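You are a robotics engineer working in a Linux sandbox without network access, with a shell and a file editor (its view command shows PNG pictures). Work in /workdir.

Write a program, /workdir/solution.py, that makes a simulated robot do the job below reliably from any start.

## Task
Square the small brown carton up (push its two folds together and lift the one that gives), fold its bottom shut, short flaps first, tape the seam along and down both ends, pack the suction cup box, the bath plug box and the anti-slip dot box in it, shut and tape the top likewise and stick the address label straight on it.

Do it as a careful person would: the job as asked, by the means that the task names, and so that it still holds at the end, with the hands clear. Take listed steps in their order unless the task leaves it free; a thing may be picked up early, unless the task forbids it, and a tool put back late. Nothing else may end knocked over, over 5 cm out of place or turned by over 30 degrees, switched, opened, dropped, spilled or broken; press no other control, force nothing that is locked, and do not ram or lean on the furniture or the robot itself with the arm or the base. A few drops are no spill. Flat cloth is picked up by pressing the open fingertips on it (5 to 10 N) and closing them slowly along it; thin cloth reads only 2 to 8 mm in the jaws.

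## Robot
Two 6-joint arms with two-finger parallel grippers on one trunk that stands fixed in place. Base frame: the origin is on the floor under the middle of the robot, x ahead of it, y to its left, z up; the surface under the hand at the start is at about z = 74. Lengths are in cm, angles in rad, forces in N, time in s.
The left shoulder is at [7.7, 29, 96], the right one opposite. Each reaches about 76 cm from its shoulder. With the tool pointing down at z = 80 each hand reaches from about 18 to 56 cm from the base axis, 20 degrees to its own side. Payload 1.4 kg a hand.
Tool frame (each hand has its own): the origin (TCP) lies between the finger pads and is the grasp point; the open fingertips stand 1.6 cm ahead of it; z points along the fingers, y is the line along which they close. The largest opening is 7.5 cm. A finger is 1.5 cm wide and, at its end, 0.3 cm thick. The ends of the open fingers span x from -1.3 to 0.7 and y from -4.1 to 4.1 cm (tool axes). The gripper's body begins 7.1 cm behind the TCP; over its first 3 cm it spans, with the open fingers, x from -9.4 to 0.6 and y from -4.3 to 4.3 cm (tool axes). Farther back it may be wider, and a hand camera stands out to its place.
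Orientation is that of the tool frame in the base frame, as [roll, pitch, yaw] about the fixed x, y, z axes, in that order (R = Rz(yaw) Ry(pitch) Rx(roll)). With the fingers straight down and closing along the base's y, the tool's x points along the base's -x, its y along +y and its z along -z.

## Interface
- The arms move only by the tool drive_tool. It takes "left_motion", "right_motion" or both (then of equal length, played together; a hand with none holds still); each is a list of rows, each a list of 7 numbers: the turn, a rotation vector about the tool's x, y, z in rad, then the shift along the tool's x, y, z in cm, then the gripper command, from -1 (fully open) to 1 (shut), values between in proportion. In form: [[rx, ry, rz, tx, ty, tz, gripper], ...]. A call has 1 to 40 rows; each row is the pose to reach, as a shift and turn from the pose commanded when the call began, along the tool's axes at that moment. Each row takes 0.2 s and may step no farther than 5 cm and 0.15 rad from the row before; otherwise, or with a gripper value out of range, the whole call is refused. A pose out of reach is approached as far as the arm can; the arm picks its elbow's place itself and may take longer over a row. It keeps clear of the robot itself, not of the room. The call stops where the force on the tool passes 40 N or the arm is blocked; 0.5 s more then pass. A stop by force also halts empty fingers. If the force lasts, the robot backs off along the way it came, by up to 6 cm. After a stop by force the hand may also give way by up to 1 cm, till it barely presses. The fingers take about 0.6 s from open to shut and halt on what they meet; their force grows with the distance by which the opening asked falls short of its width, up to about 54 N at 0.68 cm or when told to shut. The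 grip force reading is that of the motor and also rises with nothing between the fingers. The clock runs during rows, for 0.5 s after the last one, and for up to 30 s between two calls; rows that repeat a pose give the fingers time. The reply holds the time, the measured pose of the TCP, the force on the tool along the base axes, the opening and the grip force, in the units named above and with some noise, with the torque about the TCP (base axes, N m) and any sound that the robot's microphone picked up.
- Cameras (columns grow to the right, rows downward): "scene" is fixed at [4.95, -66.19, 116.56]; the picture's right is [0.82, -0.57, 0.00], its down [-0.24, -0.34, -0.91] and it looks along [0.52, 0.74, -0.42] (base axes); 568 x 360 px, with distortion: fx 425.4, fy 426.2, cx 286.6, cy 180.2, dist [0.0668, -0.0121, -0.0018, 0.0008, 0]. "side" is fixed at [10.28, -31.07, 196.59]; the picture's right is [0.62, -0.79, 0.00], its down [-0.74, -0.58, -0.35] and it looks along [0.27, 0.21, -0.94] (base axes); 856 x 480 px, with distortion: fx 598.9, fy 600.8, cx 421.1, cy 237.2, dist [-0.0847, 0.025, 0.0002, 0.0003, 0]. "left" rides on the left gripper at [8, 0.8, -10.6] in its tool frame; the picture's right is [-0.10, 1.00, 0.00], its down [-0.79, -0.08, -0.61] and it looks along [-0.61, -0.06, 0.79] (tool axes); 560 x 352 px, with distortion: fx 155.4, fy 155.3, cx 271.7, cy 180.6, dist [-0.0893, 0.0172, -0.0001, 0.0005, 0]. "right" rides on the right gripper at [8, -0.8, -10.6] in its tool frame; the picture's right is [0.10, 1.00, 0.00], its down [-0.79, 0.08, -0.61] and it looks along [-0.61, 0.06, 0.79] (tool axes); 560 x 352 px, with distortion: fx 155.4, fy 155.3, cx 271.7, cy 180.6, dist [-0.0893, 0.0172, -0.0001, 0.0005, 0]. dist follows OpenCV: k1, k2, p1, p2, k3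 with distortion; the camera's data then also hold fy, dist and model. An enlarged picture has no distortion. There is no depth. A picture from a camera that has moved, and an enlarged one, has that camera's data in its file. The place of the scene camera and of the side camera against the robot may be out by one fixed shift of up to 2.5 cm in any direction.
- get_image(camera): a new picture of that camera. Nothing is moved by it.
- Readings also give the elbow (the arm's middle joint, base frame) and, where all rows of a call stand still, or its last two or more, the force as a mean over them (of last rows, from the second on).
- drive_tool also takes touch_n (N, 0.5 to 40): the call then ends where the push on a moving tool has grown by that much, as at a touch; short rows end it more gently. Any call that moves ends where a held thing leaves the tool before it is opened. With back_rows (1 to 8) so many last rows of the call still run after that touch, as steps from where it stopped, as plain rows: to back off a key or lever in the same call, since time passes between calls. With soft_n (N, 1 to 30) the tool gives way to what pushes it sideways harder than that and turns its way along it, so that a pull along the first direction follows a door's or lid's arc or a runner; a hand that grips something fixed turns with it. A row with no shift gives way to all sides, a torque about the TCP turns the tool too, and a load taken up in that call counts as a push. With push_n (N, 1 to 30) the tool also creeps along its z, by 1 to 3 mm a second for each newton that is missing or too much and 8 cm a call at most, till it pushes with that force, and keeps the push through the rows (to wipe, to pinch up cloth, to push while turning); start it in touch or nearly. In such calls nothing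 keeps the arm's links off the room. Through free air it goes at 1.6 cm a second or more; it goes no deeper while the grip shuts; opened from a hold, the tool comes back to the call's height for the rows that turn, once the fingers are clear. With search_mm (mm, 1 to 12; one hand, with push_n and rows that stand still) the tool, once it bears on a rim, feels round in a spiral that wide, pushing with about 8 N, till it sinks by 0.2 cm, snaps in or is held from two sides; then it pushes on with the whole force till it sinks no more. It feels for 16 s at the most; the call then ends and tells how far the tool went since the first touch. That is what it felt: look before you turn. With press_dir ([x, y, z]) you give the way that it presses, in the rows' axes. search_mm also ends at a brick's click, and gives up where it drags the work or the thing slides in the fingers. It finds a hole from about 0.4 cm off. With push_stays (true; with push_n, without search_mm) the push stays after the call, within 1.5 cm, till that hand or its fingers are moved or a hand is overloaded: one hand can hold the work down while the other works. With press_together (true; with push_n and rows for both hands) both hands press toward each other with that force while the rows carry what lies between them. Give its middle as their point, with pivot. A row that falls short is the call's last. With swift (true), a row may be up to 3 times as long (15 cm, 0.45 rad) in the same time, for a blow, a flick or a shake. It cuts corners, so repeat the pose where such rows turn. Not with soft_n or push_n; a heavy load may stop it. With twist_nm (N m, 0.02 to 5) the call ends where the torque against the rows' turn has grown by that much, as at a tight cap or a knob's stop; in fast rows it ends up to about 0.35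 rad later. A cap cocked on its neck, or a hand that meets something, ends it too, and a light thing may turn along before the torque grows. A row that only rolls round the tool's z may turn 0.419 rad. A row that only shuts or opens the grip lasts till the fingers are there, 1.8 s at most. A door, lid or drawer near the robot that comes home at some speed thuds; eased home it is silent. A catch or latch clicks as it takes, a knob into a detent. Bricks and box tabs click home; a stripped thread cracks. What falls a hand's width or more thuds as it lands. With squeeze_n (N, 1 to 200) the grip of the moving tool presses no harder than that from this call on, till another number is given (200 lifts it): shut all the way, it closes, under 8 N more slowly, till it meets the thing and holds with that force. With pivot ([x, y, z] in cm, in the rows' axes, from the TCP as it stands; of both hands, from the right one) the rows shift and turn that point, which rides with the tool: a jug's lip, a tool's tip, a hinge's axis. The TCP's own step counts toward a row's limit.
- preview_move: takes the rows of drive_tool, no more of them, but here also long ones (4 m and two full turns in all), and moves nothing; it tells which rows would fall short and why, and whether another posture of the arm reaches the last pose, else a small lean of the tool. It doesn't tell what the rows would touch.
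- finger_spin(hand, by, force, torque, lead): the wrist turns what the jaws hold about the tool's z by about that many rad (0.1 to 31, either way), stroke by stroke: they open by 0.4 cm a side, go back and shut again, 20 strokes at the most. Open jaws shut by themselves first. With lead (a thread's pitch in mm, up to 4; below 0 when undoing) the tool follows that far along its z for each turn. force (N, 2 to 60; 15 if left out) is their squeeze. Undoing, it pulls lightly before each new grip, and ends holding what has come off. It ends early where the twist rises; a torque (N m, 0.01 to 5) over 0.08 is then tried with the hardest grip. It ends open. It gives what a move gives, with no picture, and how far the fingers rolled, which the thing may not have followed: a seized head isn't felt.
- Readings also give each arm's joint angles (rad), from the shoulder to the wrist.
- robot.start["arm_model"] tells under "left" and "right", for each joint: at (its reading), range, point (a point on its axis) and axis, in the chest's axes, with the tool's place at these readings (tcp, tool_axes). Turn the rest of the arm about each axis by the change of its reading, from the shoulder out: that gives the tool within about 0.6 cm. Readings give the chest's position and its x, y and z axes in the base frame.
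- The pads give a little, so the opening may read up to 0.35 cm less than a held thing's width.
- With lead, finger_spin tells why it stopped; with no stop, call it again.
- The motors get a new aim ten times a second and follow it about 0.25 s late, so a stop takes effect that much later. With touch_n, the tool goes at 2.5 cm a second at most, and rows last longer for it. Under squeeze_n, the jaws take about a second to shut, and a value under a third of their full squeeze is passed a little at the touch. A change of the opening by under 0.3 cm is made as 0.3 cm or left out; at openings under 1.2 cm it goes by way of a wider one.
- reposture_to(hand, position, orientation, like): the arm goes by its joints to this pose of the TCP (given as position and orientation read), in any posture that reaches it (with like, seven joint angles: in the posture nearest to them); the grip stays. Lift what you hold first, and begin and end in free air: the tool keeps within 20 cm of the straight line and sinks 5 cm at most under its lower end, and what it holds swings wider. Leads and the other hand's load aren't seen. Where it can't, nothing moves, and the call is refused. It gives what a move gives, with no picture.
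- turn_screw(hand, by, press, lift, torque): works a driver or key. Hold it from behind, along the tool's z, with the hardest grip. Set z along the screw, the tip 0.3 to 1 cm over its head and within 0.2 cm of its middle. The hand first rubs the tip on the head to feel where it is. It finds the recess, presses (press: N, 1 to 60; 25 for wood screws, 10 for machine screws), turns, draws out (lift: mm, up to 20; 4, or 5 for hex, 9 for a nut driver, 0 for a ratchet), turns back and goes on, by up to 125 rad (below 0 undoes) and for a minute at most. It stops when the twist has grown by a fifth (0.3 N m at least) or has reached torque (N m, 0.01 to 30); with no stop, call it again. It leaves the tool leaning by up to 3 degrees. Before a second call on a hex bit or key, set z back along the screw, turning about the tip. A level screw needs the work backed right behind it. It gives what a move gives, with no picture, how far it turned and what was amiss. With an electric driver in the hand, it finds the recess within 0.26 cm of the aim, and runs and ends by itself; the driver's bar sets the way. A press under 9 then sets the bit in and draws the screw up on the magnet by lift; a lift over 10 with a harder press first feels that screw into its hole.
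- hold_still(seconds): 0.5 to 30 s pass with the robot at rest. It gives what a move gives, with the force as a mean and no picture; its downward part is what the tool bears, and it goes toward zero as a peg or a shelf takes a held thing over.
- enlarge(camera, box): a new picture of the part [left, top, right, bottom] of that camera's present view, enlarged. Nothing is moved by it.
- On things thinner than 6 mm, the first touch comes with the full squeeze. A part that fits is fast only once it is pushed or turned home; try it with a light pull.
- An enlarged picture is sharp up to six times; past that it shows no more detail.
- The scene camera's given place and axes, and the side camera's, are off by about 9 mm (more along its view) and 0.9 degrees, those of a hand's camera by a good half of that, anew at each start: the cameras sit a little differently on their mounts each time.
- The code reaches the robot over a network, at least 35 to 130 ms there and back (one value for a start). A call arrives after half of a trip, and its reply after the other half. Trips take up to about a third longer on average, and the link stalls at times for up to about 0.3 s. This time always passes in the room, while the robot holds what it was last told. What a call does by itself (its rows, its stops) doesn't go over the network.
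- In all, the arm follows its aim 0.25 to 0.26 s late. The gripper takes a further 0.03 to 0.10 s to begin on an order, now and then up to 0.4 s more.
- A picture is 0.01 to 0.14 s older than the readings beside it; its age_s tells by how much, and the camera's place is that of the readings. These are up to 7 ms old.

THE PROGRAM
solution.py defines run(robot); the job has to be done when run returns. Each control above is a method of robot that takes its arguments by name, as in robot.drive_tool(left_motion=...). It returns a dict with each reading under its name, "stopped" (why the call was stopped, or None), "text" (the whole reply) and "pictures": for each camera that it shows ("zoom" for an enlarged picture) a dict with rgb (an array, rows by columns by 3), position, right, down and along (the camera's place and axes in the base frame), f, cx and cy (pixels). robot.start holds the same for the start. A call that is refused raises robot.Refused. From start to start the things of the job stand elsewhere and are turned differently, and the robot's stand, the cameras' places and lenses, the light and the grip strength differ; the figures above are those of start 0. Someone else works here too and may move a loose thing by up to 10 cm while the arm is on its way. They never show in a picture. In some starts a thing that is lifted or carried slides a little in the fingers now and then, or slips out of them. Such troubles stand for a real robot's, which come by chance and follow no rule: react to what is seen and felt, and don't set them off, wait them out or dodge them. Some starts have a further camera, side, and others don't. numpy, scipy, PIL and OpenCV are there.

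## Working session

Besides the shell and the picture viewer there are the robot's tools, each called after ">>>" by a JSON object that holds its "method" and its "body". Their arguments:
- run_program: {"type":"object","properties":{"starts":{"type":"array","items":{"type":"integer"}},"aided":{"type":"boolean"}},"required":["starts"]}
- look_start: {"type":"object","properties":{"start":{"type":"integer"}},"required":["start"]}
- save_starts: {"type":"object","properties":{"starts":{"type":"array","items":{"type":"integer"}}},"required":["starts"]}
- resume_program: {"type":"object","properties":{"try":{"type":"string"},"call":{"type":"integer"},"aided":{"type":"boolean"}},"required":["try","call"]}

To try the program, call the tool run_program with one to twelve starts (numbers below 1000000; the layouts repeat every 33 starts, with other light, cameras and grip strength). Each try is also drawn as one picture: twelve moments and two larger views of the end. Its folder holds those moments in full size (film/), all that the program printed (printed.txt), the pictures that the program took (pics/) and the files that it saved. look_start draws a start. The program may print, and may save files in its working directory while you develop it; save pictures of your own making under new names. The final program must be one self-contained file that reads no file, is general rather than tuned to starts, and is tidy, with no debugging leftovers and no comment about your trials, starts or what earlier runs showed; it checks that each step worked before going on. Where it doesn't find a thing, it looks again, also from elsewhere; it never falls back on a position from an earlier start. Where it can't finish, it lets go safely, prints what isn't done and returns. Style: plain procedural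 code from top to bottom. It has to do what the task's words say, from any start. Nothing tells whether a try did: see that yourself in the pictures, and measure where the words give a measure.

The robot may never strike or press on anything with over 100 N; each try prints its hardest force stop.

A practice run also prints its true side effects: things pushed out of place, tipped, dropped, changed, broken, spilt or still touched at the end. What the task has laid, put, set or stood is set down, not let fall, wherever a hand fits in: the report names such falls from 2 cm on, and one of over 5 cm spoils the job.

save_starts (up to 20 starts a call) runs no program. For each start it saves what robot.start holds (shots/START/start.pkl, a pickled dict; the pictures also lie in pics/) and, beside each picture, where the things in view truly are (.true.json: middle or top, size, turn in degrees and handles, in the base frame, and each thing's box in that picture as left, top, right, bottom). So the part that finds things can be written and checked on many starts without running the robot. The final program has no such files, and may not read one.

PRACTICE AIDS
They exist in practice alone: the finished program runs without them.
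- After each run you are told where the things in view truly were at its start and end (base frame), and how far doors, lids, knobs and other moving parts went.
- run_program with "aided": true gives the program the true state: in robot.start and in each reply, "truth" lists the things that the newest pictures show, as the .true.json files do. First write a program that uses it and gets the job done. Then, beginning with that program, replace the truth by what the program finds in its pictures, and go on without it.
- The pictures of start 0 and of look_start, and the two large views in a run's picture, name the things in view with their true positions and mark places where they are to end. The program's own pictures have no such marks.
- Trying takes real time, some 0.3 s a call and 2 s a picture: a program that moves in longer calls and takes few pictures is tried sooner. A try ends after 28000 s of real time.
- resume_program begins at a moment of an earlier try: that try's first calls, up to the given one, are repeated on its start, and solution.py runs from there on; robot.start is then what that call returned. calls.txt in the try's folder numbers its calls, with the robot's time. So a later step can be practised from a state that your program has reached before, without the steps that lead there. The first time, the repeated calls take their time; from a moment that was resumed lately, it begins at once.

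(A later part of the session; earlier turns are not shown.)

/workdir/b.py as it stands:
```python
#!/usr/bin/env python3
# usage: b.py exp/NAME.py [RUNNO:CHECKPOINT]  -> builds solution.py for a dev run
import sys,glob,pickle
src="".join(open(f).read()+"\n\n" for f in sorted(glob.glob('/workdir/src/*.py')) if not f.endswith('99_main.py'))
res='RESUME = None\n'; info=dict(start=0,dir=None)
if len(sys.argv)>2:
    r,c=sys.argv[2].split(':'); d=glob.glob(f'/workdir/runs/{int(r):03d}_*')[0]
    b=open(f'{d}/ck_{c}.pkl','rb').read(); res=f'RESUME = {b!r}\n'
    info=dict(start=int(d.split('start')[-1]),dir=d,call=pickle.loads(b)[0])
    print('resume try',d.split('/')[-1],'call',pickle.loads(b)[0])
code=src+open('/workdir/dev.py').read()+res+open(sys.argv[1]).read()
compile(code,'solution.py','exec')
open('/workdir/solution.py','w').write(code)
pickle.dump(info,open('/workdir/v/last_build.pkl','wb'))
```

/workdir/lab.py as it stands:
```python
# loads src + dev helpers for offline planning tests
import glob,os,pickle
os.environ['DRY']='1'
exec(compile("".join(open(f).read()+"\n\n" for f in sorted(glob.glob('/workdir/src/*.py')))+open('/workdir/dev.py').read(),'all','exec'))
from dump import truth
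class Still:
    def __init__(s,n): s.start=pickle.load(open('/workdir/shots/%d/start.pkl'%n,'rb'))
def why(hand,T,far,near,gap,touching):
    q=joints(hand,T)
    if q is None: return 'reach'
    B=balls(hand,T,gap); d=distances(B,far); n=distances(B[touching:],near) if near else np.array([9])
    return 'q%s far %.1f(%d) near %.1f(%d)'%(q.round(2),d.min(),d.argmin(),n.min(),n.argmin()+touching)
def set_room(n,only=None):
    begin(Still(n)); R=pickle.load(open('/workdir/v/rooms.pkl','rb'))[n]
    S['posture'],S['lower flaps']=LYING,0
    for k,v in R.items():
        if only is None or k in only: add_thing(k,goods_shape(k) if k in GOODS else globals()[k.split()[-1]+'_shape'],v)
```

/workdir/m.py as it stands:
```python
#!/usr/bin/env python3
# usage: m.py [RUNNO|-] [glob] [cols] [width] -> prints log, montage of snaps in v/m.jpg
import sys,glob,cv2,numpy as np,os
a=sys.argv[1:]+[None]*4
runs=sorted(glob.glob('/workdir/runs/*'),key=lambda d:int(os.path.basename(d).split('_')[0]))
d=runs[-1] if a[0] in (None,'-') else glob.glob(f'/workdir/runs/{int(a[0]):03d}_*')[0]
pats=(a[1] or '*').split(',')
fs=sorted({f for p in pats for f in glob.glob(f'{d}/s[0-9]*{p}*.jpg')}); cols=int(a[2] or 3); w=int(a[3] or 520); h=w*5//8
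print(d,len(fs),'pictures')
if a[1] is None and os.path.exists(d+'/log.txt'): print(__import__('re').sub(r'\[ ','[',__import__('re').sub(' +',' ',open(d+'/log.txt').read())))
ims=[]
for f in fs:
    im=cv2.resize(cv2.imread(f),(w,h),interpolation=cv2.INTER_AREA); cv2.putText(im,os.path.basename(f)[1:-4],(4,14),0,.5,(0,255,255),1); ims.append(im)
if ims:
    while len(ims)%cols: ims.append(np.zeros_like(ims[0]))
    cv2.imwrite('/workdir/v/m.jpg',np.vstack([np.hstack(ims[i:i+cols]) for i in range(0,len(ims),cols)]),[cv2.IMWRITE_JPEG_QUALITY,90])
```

```bash
cd /workdir && ls && wc -l src/*.py dev.py plan.py lab.py b.py m.py && cat src/00_base.py
```

```text
a.py
b.py
calib.py
dev.py
dry.py
ds.py
dump.py
exp
fitk.py
k1.py
k2.py
k3.py
k4.py
k5.py
k6.py
k7.py
k8.py
k9.py
lab.py
m.py
old
pics
plan.py
r.py
runs
see.py
shots
solution.py
src
start0
top.py
v
vis.py
   321 src/00_base.py
   110 src/10_carton.py
   185 src/20_clear.py
   317 src/30_sight.py
   184 src/35_survey.py
    54 src/37_hold.py
   114 src/38_square.py
   156 src/40_fold.py
   152 src/50_turn.py
   226 src/60_tape.py
   119 src/65_pack.py
    92 src/70_label.py
   125 src/80_job.py
     4 src/99_main.py
   215 dev.py
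    49 plan.py
    17 lab.py
    14 b.py
    16 m.py
  2470 total
"""Erect, tape, pack, shut and label a small carton with two arms."""
import math
import re
from itertools import product

import cv2
import numpy as np
from scipy.optimize import least_squares
from scipy.spatial.transform import Rotation

HANDS = ("left", "right")
OPEN, SHUT = -1.0, 1.0
UP = np.array([0.0, 0.0, 1.0])
S = {}  # all that is known about the robot and the room in this run


class Failed(Exception):
    """A step could not be done."""


# ---------------------------------------------------------------- geometry

def vec(*values):
    return np.array(values, float)


def unit(v):
    v = np.asarray(v, float)
    return v / np.linalg.norm(v)


def cross(a, b):
    return np.array([a[1] * b[2] - a[2] * b[1], a[2] * b[0] - a[0] * b[2], a[0] * b[1] - a[1] * b[0]])


def wrap(angle, period=360.0):
    return (angle + period / 2) % period - period / 2


def turn(axis, degrees):
    """Rotation matrix about an axis."""
    return cv2.Rodrigues(unit(axis) * math.radians(degrees))[0]


def rotvec(R):
    return Rotation.from_matrix(R).as_rotvec()


def frame(R=None, p=(0, 0, 0)):
    T = np.eye(4)
    if R is not None:
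        T[:3, :3] = R
    T[:3, 3] = p
    return T


def inv(T):
    return frame(T[:3, :3].T, -T[:3, :3].T @ T[:3, 3])


def at(T, points):
    return np.asarray(points, float) @ T[:3, :3].T + T[:3, 3]


def shifted(T, by):
    return frame(T[:3, :3], T[:3, 3] + by)


def turned(T, point, axis, degrees):
    R = turn(axis, degrees)
    return frame(R @ T[:3, :3], point + R @ (T[:3, 3] - point))


def blend(A, B, t):
    R = A[:3, :3] @ cv2.Rodrigues(rotvec(A[:3, :3].T @ B[:3, :3]) * t)[0]
    return frame(R, A[:3, 3] + t * (B[:3, 3] - A[:3, 3]))


def apart(A, B):
    """Distance in cm and angle in rad between two poses."""
    c = (np.trace(A[:3, :3].T @ B[:3, :3]) - 1) / 2
    return np.linalg.norm(A[:3, 3] - B[:3, 3]), math.acos(min(1.0, max(-1.0, c)))


def tool(point, z, x, local=(0, 0, 0)):
    """Tool pose with the fingers along z, its x axis toward x and the tool's point `local` at `point`."""
    z = unit(z)
    x = unit(np.asarray(x, float) - z * (z @ np.asarray(x, float)))
    R = np.column_stack([x, cross(z, x), z])
    return frame(R, np.asarray(point, float) - R @ np.asarray(local, float))


# ---------------------------------------------------------------- the arms

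ARM_BASE = {"left": vec(6, 30, 96), "right": vec(6, -30, 96)}
UPPER_ARM, FOREARM, WRIST_LINK, TILT_MOTOR = 26.4, 25.23, 7.4, 9.5
WRIST = vec(-4.4, 0, -16.63)
TIP = vec(0, 0, 1.6)
AS_READ = np.zeros(9)
STIFFNESS = vec(76, 76, 80, 12.5, 10.3, 10)  # N m a rad
JOINT_PLAY = np.radians([0.22, 0.7, 0.7, 0.6, 0.5, 0.45])  # by so much a joint trails its command
JOINT_LOW = vec(-2.55, -1.536, 0.035, -1.536, -1.536, -2.059)
JOINT_HIGH = vec(2.55, 2.059, 3.054, 1.536, 1.536, 2.059)


def joints(hand, T, skew=None):
    """Joint readings (heading, shoulder, elbow, pitch, side tilt, roll) for a tool pose, or None.

    An arm's skew is what its joints truly stand at beyond their readings, and the shift of its base."""
    skew = S["skew"][hand] if skew is None else skew
    w = T[:3, :3] @ WRIST + T[:3, 3] - ARM_BASE[hand] - skew[6:]
    heading = math.atan2(w[1], w[0])
    out = vec(math.cos(heading), math.sin(heading), 0)
    side = vec(-out[1], out[0], 0)
    z = T[:3, 2]
    tilt = math.asin(min(1.0, max(-1.0, z @ side)))
    slope = math.atan2(z[2], z @ out)
    r = w @ out - 2.0 - WRIST_LINK * math.cos(slope)
    h = w[2] - WRIST_LINK * math.sin(slope)
    d = math.hypot(r, h)
    c = (d * d - UPPER_ARM ** 2 - FOREARM ** 2) / (2 * UPPER_ARM * FOREARM)
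    if abs(c) > 1:
        return None
    bend = math.acos(c)
    rise = math.atan2(h, r) + math.atan2(FOREARM * math.sin(bend), UPPER_ARM + FOREARM * math.cos(bend))
    shoulder = math.pi / 2 - rise
    elbow = 1.811 - shoulder - (rise - bend)
    pitch = wrap(math.pi / 2 - shoulder - elbow - slope, 2 * math.pi)
    x0 = out * math.sin(slope) - UP * math.cos(slope)
    roll = math.atan2(T[:3, 0] @ cross(z, x0), T[:3, 0] @ x0)
    return vec(heading, shoulder, elbow, pitch, tilt, roll) - skew[:6]


def reached(hand, T):
    q = joints(hand, T)
    if q is None:
        raise Failed("a pose is out of the %s arm's reach" % hand)
    return q


def arm_chain(hand, q, skew=None):
    """Tool pose and the points shoulder, elbow, pitch joint, wrist and end of the tilt motor for joint readings."""
    skew = S["skew"][hand] if skew is None else skew
    q = q + skew[:6]
    out = vec(math.cos(q[0]), math.sin(q[0]), 0)
    side = vec(-out[1], out[0], 0)
    slopes = (math.pi / 2 - q[1], 1.811 - q[1] - q[2], math.pi / 2 - q[1] - q[2] - q[3])
    points = [ARM_BASE[hand] + skew[6:] + 2.0 * out]
    for length, slope in zip((UPPER_ARM, FOREARM, WRIST_LINK), slopes):
        d = out * math.cos(slope) + UP * math.sin(slope)
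        points.append(points[-1] + length * d)
    z = d * math.cos(q[4]) + side * math.sin(q[4])
    x0 = out * math.sin(slope) - UP * math.cos(slope)
    return tool(points[-1], z, x0 * math.cos(q[5]) + cross(z, x0) * math.sin(q[5]), WRIST), points + [points[-1] - TILT_MOTOR * x0]


def slack(hand, T):
    """How far, in rad, the arm stays from its limits at a tool pose; negative when out of reach."""
    q = joints(hand, T)
    if q is None:
        return -1.0
    return float(min((q - JOINT_LOW).min(), (JOINT_HIGH - q).min(), q[2] - 0.45, 2.9 - q[2]))


def bearing(hand, T, force, point=TIP, torque=(0, 0, 0)):
    """The pose to command so that the soft arm stands at T while its `point` pushes with `force` (N)."""
    q = reached(hand, T)
    load = np.zeros(6)
    for i in range(6):
        U = arm_chain(hand, q + 1e-4 * np.eye(6)[i])[0]
        spin = U[:3, :3] @ T[:3, :3].T
        load[i] = (at(U, point) - at(T, point)) @ force / 1e-2 + vec(spin[2, 1], spin[0, 2], spin[1, 0]) @ torque / 1e-4
    return arm_chain(hand, np.clip(q + load / STIFFNESS, JOINT_LOW + 0.01, JOINT_HIGH - 0.01))[0]


def note(reply):
    """Keep the readings of a reply."""
    for hand in HANDS:
        if hand + "_position" in reply:
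            R = Rotation.from_euler("xyz", reply[hand + "_orientation"]).as_matrix()
            S["read"][hand] = frame(R, reply[hand + "_position"])
            q = joints(hand, S["read"][hand], AS_READ)
            S["pose"][hand] = S["read"][hand] if q is None else arm_chain(hand, q)[0]
            S["force"][hand] = np.array(reply[hand + "_ft_force"], float)
            S["gap"][hand] = float(reply[hand + "_finger_gap"])
    return reply


def skew_for(hand, offsets, shift):
    """The skew for joint offsets in degrees; with no further shift the readings hold in the middle of the arm's work."""
    work = tool((38, ARM_BASE[hand][1] * 2 / 3, 80), -UP, (-1, 0, 0))
    skew = np.r_[np.radians(offsets), 0, 0, 0]
    skew[6:] = work[:3, 3] - arm_chain(hand, joints(hand, work, AS_READ), skew)[0][:3, 3] + shift
    return skew


def set_skew(hand, skew):
    for kept in (S["pose"], S["aim"]):
        kept[hand] = arm_chain(hand, reached(hand, kept[hand]), skew)[0]
    S["skew"][hand] = skew


def gap_command(cm):
    return 1.0 - 2.0 * min(max(cm, 0.0), 7.5) / 7.5


def line(A, B, cm=2.5, rad=0.11, least=1):
    """Poses from A (left out) to B in even steps."""
    d, a = apart(A, B)
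    n = max(least, math.ceil(d / cm - 1e-6), math.ceil(a / rad - 1e-6))
    return [blend(A, B, (i + 1) / n) for i in range(n)]


def through(start, poses, cm=2.5, rad=0.11):
    path = []
    for T in poses:
        path += line(path[-1] if path else start, T, cm, rad)
    return path


def ahead_of_friction(hand, path):
    """The poses to command for a path: each joint is led by as much as its friction makes it trail."""
    sent, last = [], joints(hand, S["aim"][hand])
    for T in path:
        q = joints(hand, T)
        if q is not None and last is not None:
            S["lead"][hand] = np.clip(S["lead"][hand] + 4 * (q - last) / JOINT_PLAY, -1, 1)
            T = arm_chain(hand, np.clip(q + S["lead"][hand] * S["play"][hand], JOINT_LOW + 0.005, JOINT_HIGH - 0.005), AS_READ)[0]
        sent.append(T)
        last = q
    return sent


def drive(robot, paths, grips=None, **options):
    """Play lists of tool poses, one a row, given in the base frame for one hand or both."""
    S["grip"].update(grips or {})
    count = max(len(p) for p in paths.values())
    rows = {hand: [S["sent"][hand]] for hand in paths}
    for poses in zip(*[ahead_of_friction(hand, path + path[-1:] * (count - len(path))) for hand, path in paths.items()]):
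        parts = max(len(line(rows[hand][-1], T, 4.9, 0.148)) for hand, T in zip(paths, poses))
        for hand, T in zip(paths, poses):
            rows[hand] += line(rows[hand][-1], T, 4.9, 0.148, parts)
    first = 1
    while first < len(rows[hand]):
        motions = {}
        for hand in paths:
            steps = [inv(S["sent"][hand]) @ T for T in rows[hand][first:first + 40]]
            motions[hand + "_motion"] = [[float(v) for v in (*rotvec(D[:3, :3]), *D[:3, 3], S["grip"][hand])] for D in steps]
        reply = note(robot.drive_tool(**motions, **options))
        cut_short = reply["stopped"] or "out of reach" in reply["text"]
        for hand in paths:
            S["aim"][hand] = S["pose"][hand].copy() if cut_short else paths[hand][-1]
            S["sent"][hand] = S["read"][hand].copy() if cut_short else rows[hand][:first + 40][-1]
            S["lead"][hand] *= not cut_short
        slipped = re.search(r"row (\d+) \((\w+) hand\): the held thing left", reply["text"])
        if slipped and slipped[2] in S["held"]:
            raise Failed("the %s slipped from the fingers" % S["held"][slipped[2]]["name"])
        if slipped:
            first = min(first + int(slipped[1]), len(rows[hand]) - 1)
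            parts = max(len(line(S["sent"][hand], rows[hand][first], 2.0, 0.1)) for hand in paths)
            rows = {hand: [None] + line(S["sent"][hand], rows[hand][first], 2.0, 0.1, parts) + rows[hand][first + 1:] for hand in paths}
            first = 1
        elif cut_short:
            break
        else:
            first += 40
    return reply


def move(robot, hand, *poses, cm=2.5, rad=0.11, grip=None, **options):
    path = through(S["aim"][hand], poses, cm, rad)
    return drive(robot, {hand: path}, None if grip is None else {hand: grip}, **options)


def move_both(robot, left, right, cm=2.5, rad=0.11, **options):
    """Take both hands through their lists of poses in step."""
    paths = {hand: [S["aim"][hand]] for hand in HANDS}
    for goals in zip(left, right):
        count = max(len(line(paths[hand][-1], T, cm, rad)) for hand, T in zip(HANDS, goals))
        for hand, T in zip(HANDS, goals):
            paths[hand] += line(paths[hand][-1], T, cm, rad, count)
    return drive(robot, {hand: path[1:] for hand, path in paths.items()}, **options)


def settle(robot, hand, T, within=0.2):
    """Bring a hand to a pose nearby, and make up for what its readings say it falls short."""
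    aim = T
    for _ in range(3):
        move(robot, hand, aim, cm=1.5)
        miss = T[:3, 3] - S["pose"][hand][:3, 3]
        if np.abs(miss).max() < within:
            break
        aim = shifted(aim, np.clip(0.7 * miss, -0.5, 0.5))


def set_grip(robot, hand, value, rows=3, **options):
    return drive(robot, {hand: [S["aim"][hand]] * rows}, {hand: value}, **options)


def wait(robot, seconds):
    note(robot.hold_still(seconds=seconds))


def joint_path(hand, A, B, cm=4.0, rad=0.14):
    """Poses from A to B along a straight line in joint space."""
    a, b = reached(hand, A), reached(hand, B)
    n = 1
    while True:
        path = [arm_chain(hand, a + (b - a) * (i + 1) / n)[0] for i in range(n)]
        steps = np.array([apart(P, Q) for P, Q in zip([A] + path, path)])
        worst = max(steps[:, 0].max() / cm, steps[:, 1].max() / rad)
        if worst <= 1:
            return path
        n = max(n + 1, int(n * worst))


def begin(robot):
    S.clear()
    S.update(read={}, pose={}, force={}, gap={}, load={}, held={}, things={}, cameras={}, grip=dict.fromkeys(HANDS, OPEN), skew=dict.fromkeys(HANDS, AS_READ))
    note(robot.start)
    S.update(aim=dict(S["pose"]), sent=dict(S["read"]), lead={hand: np.zeros(6) for hand in HANDS}, play=dict.fromkeys(HANDS, JOINT_PLAY))
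```

```bash
cd /workdir && cat src/10_carton.py src/20_clear.py
```

```text
# ---------------------------------------------------------------- the things on the table
# A thing is a set of coloured blocks (pose, half sizes, colour) that depends on a few numbers, first of all x, y and turn.

TABLE = 74.0


def sin(degrees):
    return math.sin(math.radians(degrees))


def cos(degrees):
    return math.cos(math.radians(degrees))


def yaw_of(v):
    return math.degrees(math.atan2(v[1], v[0]))


def block(T, size, kind=""):
    return T, np.asarray(size, float) / 2, kind


def ring(T, inner, outer, height, kind):
    """A twelve-sided stand-in for a ring."""
    middle = frame(None, ((inner + 0.99 * outer) / 2, 0, 0))
    return [block(T @ frame(turn(UP, a)) @ middle, (0.99 * outer - inner, 0.53 * outer, height), kind) for a in range(0, 360, 30)]


def on_table(numbers, height=0.0):
    return frame(turn(UP, numbers[2]), (numbers[0], numbers[1], TABLE + height))


def add_thing(name, shape, numbers):
    S["things"][name] = dict(shape=shape, numbers=np.array(numbers, float))


def numbers_of(name):
    return S["things"][name]["numbers"]


def parts_of(name, numbers=None):
    return S["things"][name]["shape"](numbers_of(name) if numbers is None else numbers)


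GOODS = {"suction cup box": ("blue", (10, 5.2, 3.6)), "bath plug box": ("yellow", (7.5, 5.5, 3)), "anti-slip dot box": ("green", (13, 4.5, 2.6))}


def goods_shape(name):
    kind, size = GOODS[name]
    return lambda numbers: [block(on_table(numbers, size[2] / 2), size, kind)]


# The carton's frame: origin in the middle of the tube, z toward the end that is worked on next, x toward the long wall
# that is the far one when it stands. Its numbers: x, y, turn, the angle of its corners and those of the upper flaps.

LONG, WIDE, HIGH, FLAP, CARD = 22.0, 15.0, 10.1, 7.6, 0.35
FAR, NEAR, LEFT, RIGHT = SIDES = range(4)
STANDING, LYING, UPSIDE_DOWN = np.eye(3), turn((0, 1, 0), -90), turn((1, 0, 0), 180)


def wall(side, theta):
    """Middle of a wall, its direction round the tube, its outward normal, half its length and half its height."""
    across, sign = vec(sin(theta), -cos(theta), 0), 1 if side in (FAR, LEFT) else -1
    if side in (FAR, NEAR):
        normal = vec(sign, 0, 0)
        return sign * across * WIDE / 2 + normal * CARD / 2, vec(0, 1, 0), normal, LONG / 2, HIGH / 2
    normal = sign * vec(cos(theta), sin(theta), 0)
    return vec(0, sign * LONG / 2, 0) + normal * CARD / 2, across, normal, WIDE / 2, HIGH / 2 - CARD


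def flap(side, theta, angle, end=1):
    """Middle of a flap's hinge, the hinge's direction, the flap's direction, its outward normal and half its width."""
    middle, along, normal, half, high = wall(side, theta)
    out = UP * end
    return middle + out * high, along, out * cos(angle) - normal * sin(angle), normal * cos(angle) + out * sin(angle), half - 0.45


def carton_blocks(C, theta, angles=(0, 0, 0, 0), without=None):
    blocks = []
    for side in SIDES:
        middle, along, normal, half, high = wall(side, theta)
        blocks.append(block(C @ frame(np.column_stack([along, normal, cross(along, normal)]), middle), (2 * (half + CARD), CARD, 2 * high), "card"))
        for end, angle in [(-1, S["lower flaps"])] + [(1, angles[side])] * (side != without):
            hinge, along, out, normal, half = flap(side, theta, angle, end)
            blocks.append(block(C @ frame(np.column_stack([along, out, cross(along, out)]), hinge + out * FLAP / 2), (2 * half, FLAP, CARD), "card"))
    return blocks


def carton_corners(theta):
    low = HIGH / 2 + (CARD / 2 if S["lower flaps"] else FLAP)
    return np.array([(x * (WIDE / 2 * sin(theta) + CARD), y * (LONG / 2 + CARD) - x * WIDE / 2 * cos(theta), z)
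                     for x in (-1, 1) for y in (-1, 1) for z in (-low, HIGH / 2 + FLAP)])


def resting(R, place, theta, hover=0.0):
    """The carton's frame with its lowest corner on the table."""
    return frame(R, (place[0], place[1], TABLE + hover - (carton_corners(theta) @ R[2]).min()))


def carton_frame(numbers):
    return resting(turn(UP, numbers[2]) @ S["posture"], numbers, numbers[3])


def carton_shape(numbers):
    return carton_blocks(carton_frame(numbers), numbers[3], numbers[4:])


def carton():
    """The carton's frame and the angle of its corners."""
    return carton_frame(numbers_of("carton")), numbers_of("carton")[3]
# ---------------------------------------------------------------- keeping clear
# A hand and its arm are a set of balls (x, y, z, radius); the things of the room are blocks (pose, half sizes).

FINGER_BALLS = np.repeat([  # y is counted outward from the pad
    (-0.4, 0.1, 1.35, 0.25), (0.35, 0.1, 1.35, 0.25), (0.2, 0.3, -1.0, 0.4), (-2.0, 0.25, -0.5, 0.4),
    (-3.7, 0.45, -2.6, 0.5), (-0.1, 0.7, -3.3, 0.7), (-5.5, 0.7, -4.0, 0.7), (-8.5, 0.9, -5.3, 0.9),
    (-0.5, 1.1, -5.4, 1.1), (-3.5, 1.1, -5.2, 1.1)], 2, axis=0)
FINGER_SIDES = np.tile((1, -1), len(FINGER_BALLS) // 2)
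BODY_BALLS = np.array([(x, y, -8.5, 2.0) for x in (-1.3, -4.4, -7.5) for y in (-2.4, 0, 2.4)]
                      + [(-4.4, 0, z, 3.1) for z in (-11.5, -14, -16.5, -19)]
                      + [(0.5, 0, -11.7, 1.0), (3, 0, -11.7, 1.0), (5.5, 0, -11.7, 1.0), (8.4, 0, -11.4, 2.3)])
LINK_BALLS = np.array([(0, 0, 0.5, 0.5, 0, 3.6), (0, 0, 0.4, 0.2, 0.4, 3.0)]  # shares of the arm's five points, and radius
                      + [(0, 0, 0, 0.6, 0.4, 3.1), (0, 0, 0, 0.3, 0.7, 3.1), (0, 0, -0.2, 0.33, 0.87, 1.6)]
                      + [(0, 1 - t, t, 0, 0, 4.0) for t in np.linspace(0, 1, 7)] + [(0.25, 0.75, 0, 0, 0, 4.2)])
TIPS, FINGERS = 8, len(FINGER_BALLS)  # so many of a hand's first balls are its fingertips and its fingers
ROBOT_BLOCKS = [(frame(None, (0, 0, 70)), vec(15.5, 42, 20)), (frame(None, (-8, 0, 110)), vec(5, 5, 40)), (frame(None, (-4, 0, 160)), vec(12, 13, 20)),
                (frame(None, (6, 30, 95)), vec(6.5, 5.5, 6.5)), (frame(None, (6, -30, 95)), vec(6.5, 5.5, 6.5))]


def packed(blocks):
    return np.array([b[0][:3, :3] for b in blocks]), np.array([b[0][:3, 3] for b in blocks]), np.array([b[1] for b in blocks])


def room(*left_out):
    """All that a hand must keep clear of, but for the named things; blocks without a colour stand in for a thing of many parts."""
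    things = [parts_of(name) for name in S["things"] if name not in left_out]
    return packed(ROBOT_BLOCKS + [part for parts in things for part in [part for part in parts if not part[2]] or parts])


def balls_at(hand, q, gap, load=None):
    T, points = arm_chain(hand, q)
    own = np.vstack([FINGER_BALLS, BODY_BALLS] + ([] if load is None else [load]))
    own[:FINGERS, 1] = (own[:FINGERS, 1] + gap / 2) * FINGER_SIDES
    own[:, :3] = at(T, own[:, :3])
    return np.vstack([own, np.column_stack([LINK_BALLS[:, :5] @ np.array(points), LINK_BALLS[:, 5]])])


def balls(hand, T, gap=0.0, load=None):
    """Balls of a hand, its load and its arm in the base frame."""
    return balls_at(hand, reached(hand, T), gap, load)


def distances(B, blocks):
    """Distance of each ball from the nearest of the packed blocks."""
    R, p, half = blocks
    d = np.abs(R.transpose(0, 2, 1) @ (B[:, :3].T - p[:, :, None])) - half[:, :, None]
    return (np.sqrt((np.maximum(d, 0) ** 2).sum(axis=1)) + np.minimum(d.max(axis=1), 0)).min(axis=0) - B[:, 3]


def between(A, B):
    """Least distance between two sets of balls."""
    return float((np.linalg.norm(A[:, None, :3] - B[None, :, :3], axis=2) - A[:, None, 3] - B[None, :, 3]).min())


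def margin(hand, T, far, near=None, gap=0.0, touching=TIPS, load=None):
    """Room to spare at a pose in cm, where 0.1 rad to a joint's limit counts as 1 cm. The first balls may touch `near`."""
    spare = 10 * slack(hand, T)
    if spare < 0:
        return spare - 2
    B = balls(hand, T, gap, load)
    spare = min(spare, distances(B, far).min())
    return spare if near is None else min(spare, distances(B[touching:], near).min())


def leanings(most, rolls=range(0, 360, 30)):
    """Orientations of a tool that points down, leaning by up to `most` degrees."""
    found = []
    for lean in range(0, most + 1, 15):
        for way in range(0, 360, 30 if lean else 360):
            tilt = turn((cos(way), sin(way), 0), lean)
            found += [tilt @ tool((0, 0, 0), -UP, (cos(roll), sin(roll), 0))[:3, :3] for roll in rolls]
    return found


def tip_at(point, R, local=TIP):
    return frame(R, point - R @ local)


def other(hand):
    return HANDS[1 - HANDS.index(hand)]


def standing(hand):
    """Balls of a hand where it is now."""
    return balls(hand, S["pose"][hand], S["gap"][hand], S["load"].get(hand))


def spare_room(B, blocks, partner):
    """Distance of each ball from the blocks and from the other arm's balls."""
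    apart_from = (np.linalg.norm(B[:, None, :3] - partner[None, :, :3], axis=2) - partner[:, 3]).min(axis=1) - B[:, 3] - 1
    return np.minimum(distances(B, blocks), apart_from)


def free_way(hand, a, b, ends, gap, blocks, wanted=2.5):
    """Whether the straight way between two sets of joint angles keeps clear; less is asked near the tight `ends`."""
    load, partner = S["load"].get(hand), standing(other(hand))
    marks = [(B, spare_room(B, blocks, partner)) for B in (balls_at(hand, q, gap, load) for q in ends)]
    count = int(np.abs((b - a) * vec(50, 50, 40, 25, 20, 12)).sum() / 2.0) + 1
    for i in sorted(range(1, count + 1), key=lambda i: -(i & -i)):
        B = balls_at(hand, a + (b - a) * i / count, gap, load)
        need = np.min([had - 0.3 + 0.12 * np.linalg.norm(B[:, :3] - M[:, :3], axis=1) for M, had in marks], axis=0)
        if (spare_room(B, blocks, partner) < np.minimum(need, wanted)).any():
            return False
    return True


def within_limits(q, spare=0.02):
    return np.clip(q, JOINT_LOW + spare, JOINT_HIGH - spare)


def route(hand, start, goal, gap, blocks):
    """Joint angles on a free way from one pose to another: straight if it can be, else from two random trees."""
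    ends = [within_limits(reached(hand, T)) for T in (start, goal)]
    if free_way(hand, *ends, ends, gap, blocks):
        return ends
    dice = np.random.default_rng(0)
    trees = [[(q, None)] for q in ends]
    low, high = within_limits(vec(-1.6, -0.6, 0.6, -9, -1.3, -9), 0.08), within_limits(vec(1.6, 1.5, 2.7, 9, 1.3, 9), 0.08)
    for step in range(2500):
        tree, facing = trees[step % 2], trees[1 - step % 2]
        aim = dice.uniform(low, high) if step % 3 == 0 else np.clip(tree[dice.integers(len(tree))][0] + dice.normal(0, 0.3, 6), low, high)
        node = min(tree, key=lambda n: np.abs(n[0] - aim).sum())
        q = node[0] + (aim - node[0]) * min(1.0, dice.uniform(0.1, 0.5) / (np.abs(aim - node[0]).max() + 1e-9))
        if not free_way(hand, node[0], q, ends, gap, blocks):
            continue
        tree.append((q, node))
        meeting = min(facing, key=lambda n: np.abs(n[0] - q).sum())
        if free_way(hand, q, meeting[0], ends, gap, blocks):
            halves = [[], []]
            for half, node in zip(halves, (tree[-1], meeting)):
                while node:
                    half.append(node[0])
                    node = node[1]
            way = halves[step % 2][::-1] + halves[1 - step % 2]
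            kept = [0]
            while kept[-1] < len(way) - 1:
                i = kept[-1]
                kept.append(next(j for j in range(len(way) - 1, i, -1) if j == i + 1 or free_way(hand, way[i], way[j], ends, gap, blocks)))
            return [way[i] for i in kept]
    raise Failed("the %s hand finds no free way" % hand)


def withdraw(robot, hand, wanted=3.0):
    """Take a hand a short way off from what it is near, with its fingers as they are."""
    blocks, partner, gap = room(), standing(other(hand)), S["gap"][hand]
    start = within_limits(reached(hand, S["pose"][hand]))
    dice = np.random.default_rng(0)
    steps = dice.normal(0, 1, (1500, 6)) * np.linspace(0, 0.3, 1500)[:, None] * vec(0.5, 0.7, 1, 1, 0.6, 0.3)
    for step in sorted(steps, key=lambda d: np.abs(d * vec(3, 2, 1.5, 1, 1.5, 1)).sum()):
        q = within_limits(start + step, 0.05)
        if spare_room(balls_at(hand, q, gap, S["load"].get(hand)), blocks, partner).min() >= wanted and free_way(hand, start, q, [start], gap, blocks):
            return drive(robot, {hand: joint_path(hand, S["aim"][hand], arm_chain(hand, q)[0], 2.0, 0.1)})
    raise Failed("the %s hand finds no way out" % hand)


def travel(robot, hand, goal, grip=None, left_out=(), cm=4.0, rad=0.14):
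    """Take a hand to a pose through free air."""
    gap = S["gap"][hand] if grip is None else max(S["gap"][hand], (1 - grip) * 3.75)
    way = route(hand, S["aim"][hand], goal, gap, room(*left_out))
    poses = [S["aim"][hand]] + [arm_chain(hand, q)[0] for q in way[1:]]
    path = [T for A, B in zip(poses, poses[1:]) for T in joint_path(hand, A, B, cm, rad)]
    reply = drive(robot, {hand: path}, None if grip is None else {hand: grip})
    if apart(S["pose"][hand], poses[-1])[0] > 3.5:
        raise Failed("the %s hand was stopped on its way" % hand)
    return reply


def park(robot, hand):
    """Take a hand out of the other one's way."""
    side, blocks = np.sign(ARM_BASE[hand][1]), room()
    poses = [tool((x, side * y, z), -UP, (-1, 0, 0)) for z in (99, 104) for y in (33, 27, 40, 21) for x in (30, 25)]
    travel(robot, hand, max(poses, key=lambda T: min(3.0, margin(hand, T, blocks, None, 7.5, load=S["load"].get(hand)))))


def make_way(robot, hand, goal):
    """Park the other hand if it stands where this one is to go."""
    if between(balls(hand, goal, 7.5, S["load"].get(hand)), standing(other(hand))) < 6:
        park(robot, other(hand))


def travel_both(robot, goals, grips):
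    order = sorted(HANDS, key=lambda hand: -between(balls(hand, goals[hand], 7.5), standing(other(hand))))
    make_way(robot, order[0], goals[order[0]])
    for hand in order:
        travel(robot, hand, goals[hand], grips[hand])
```

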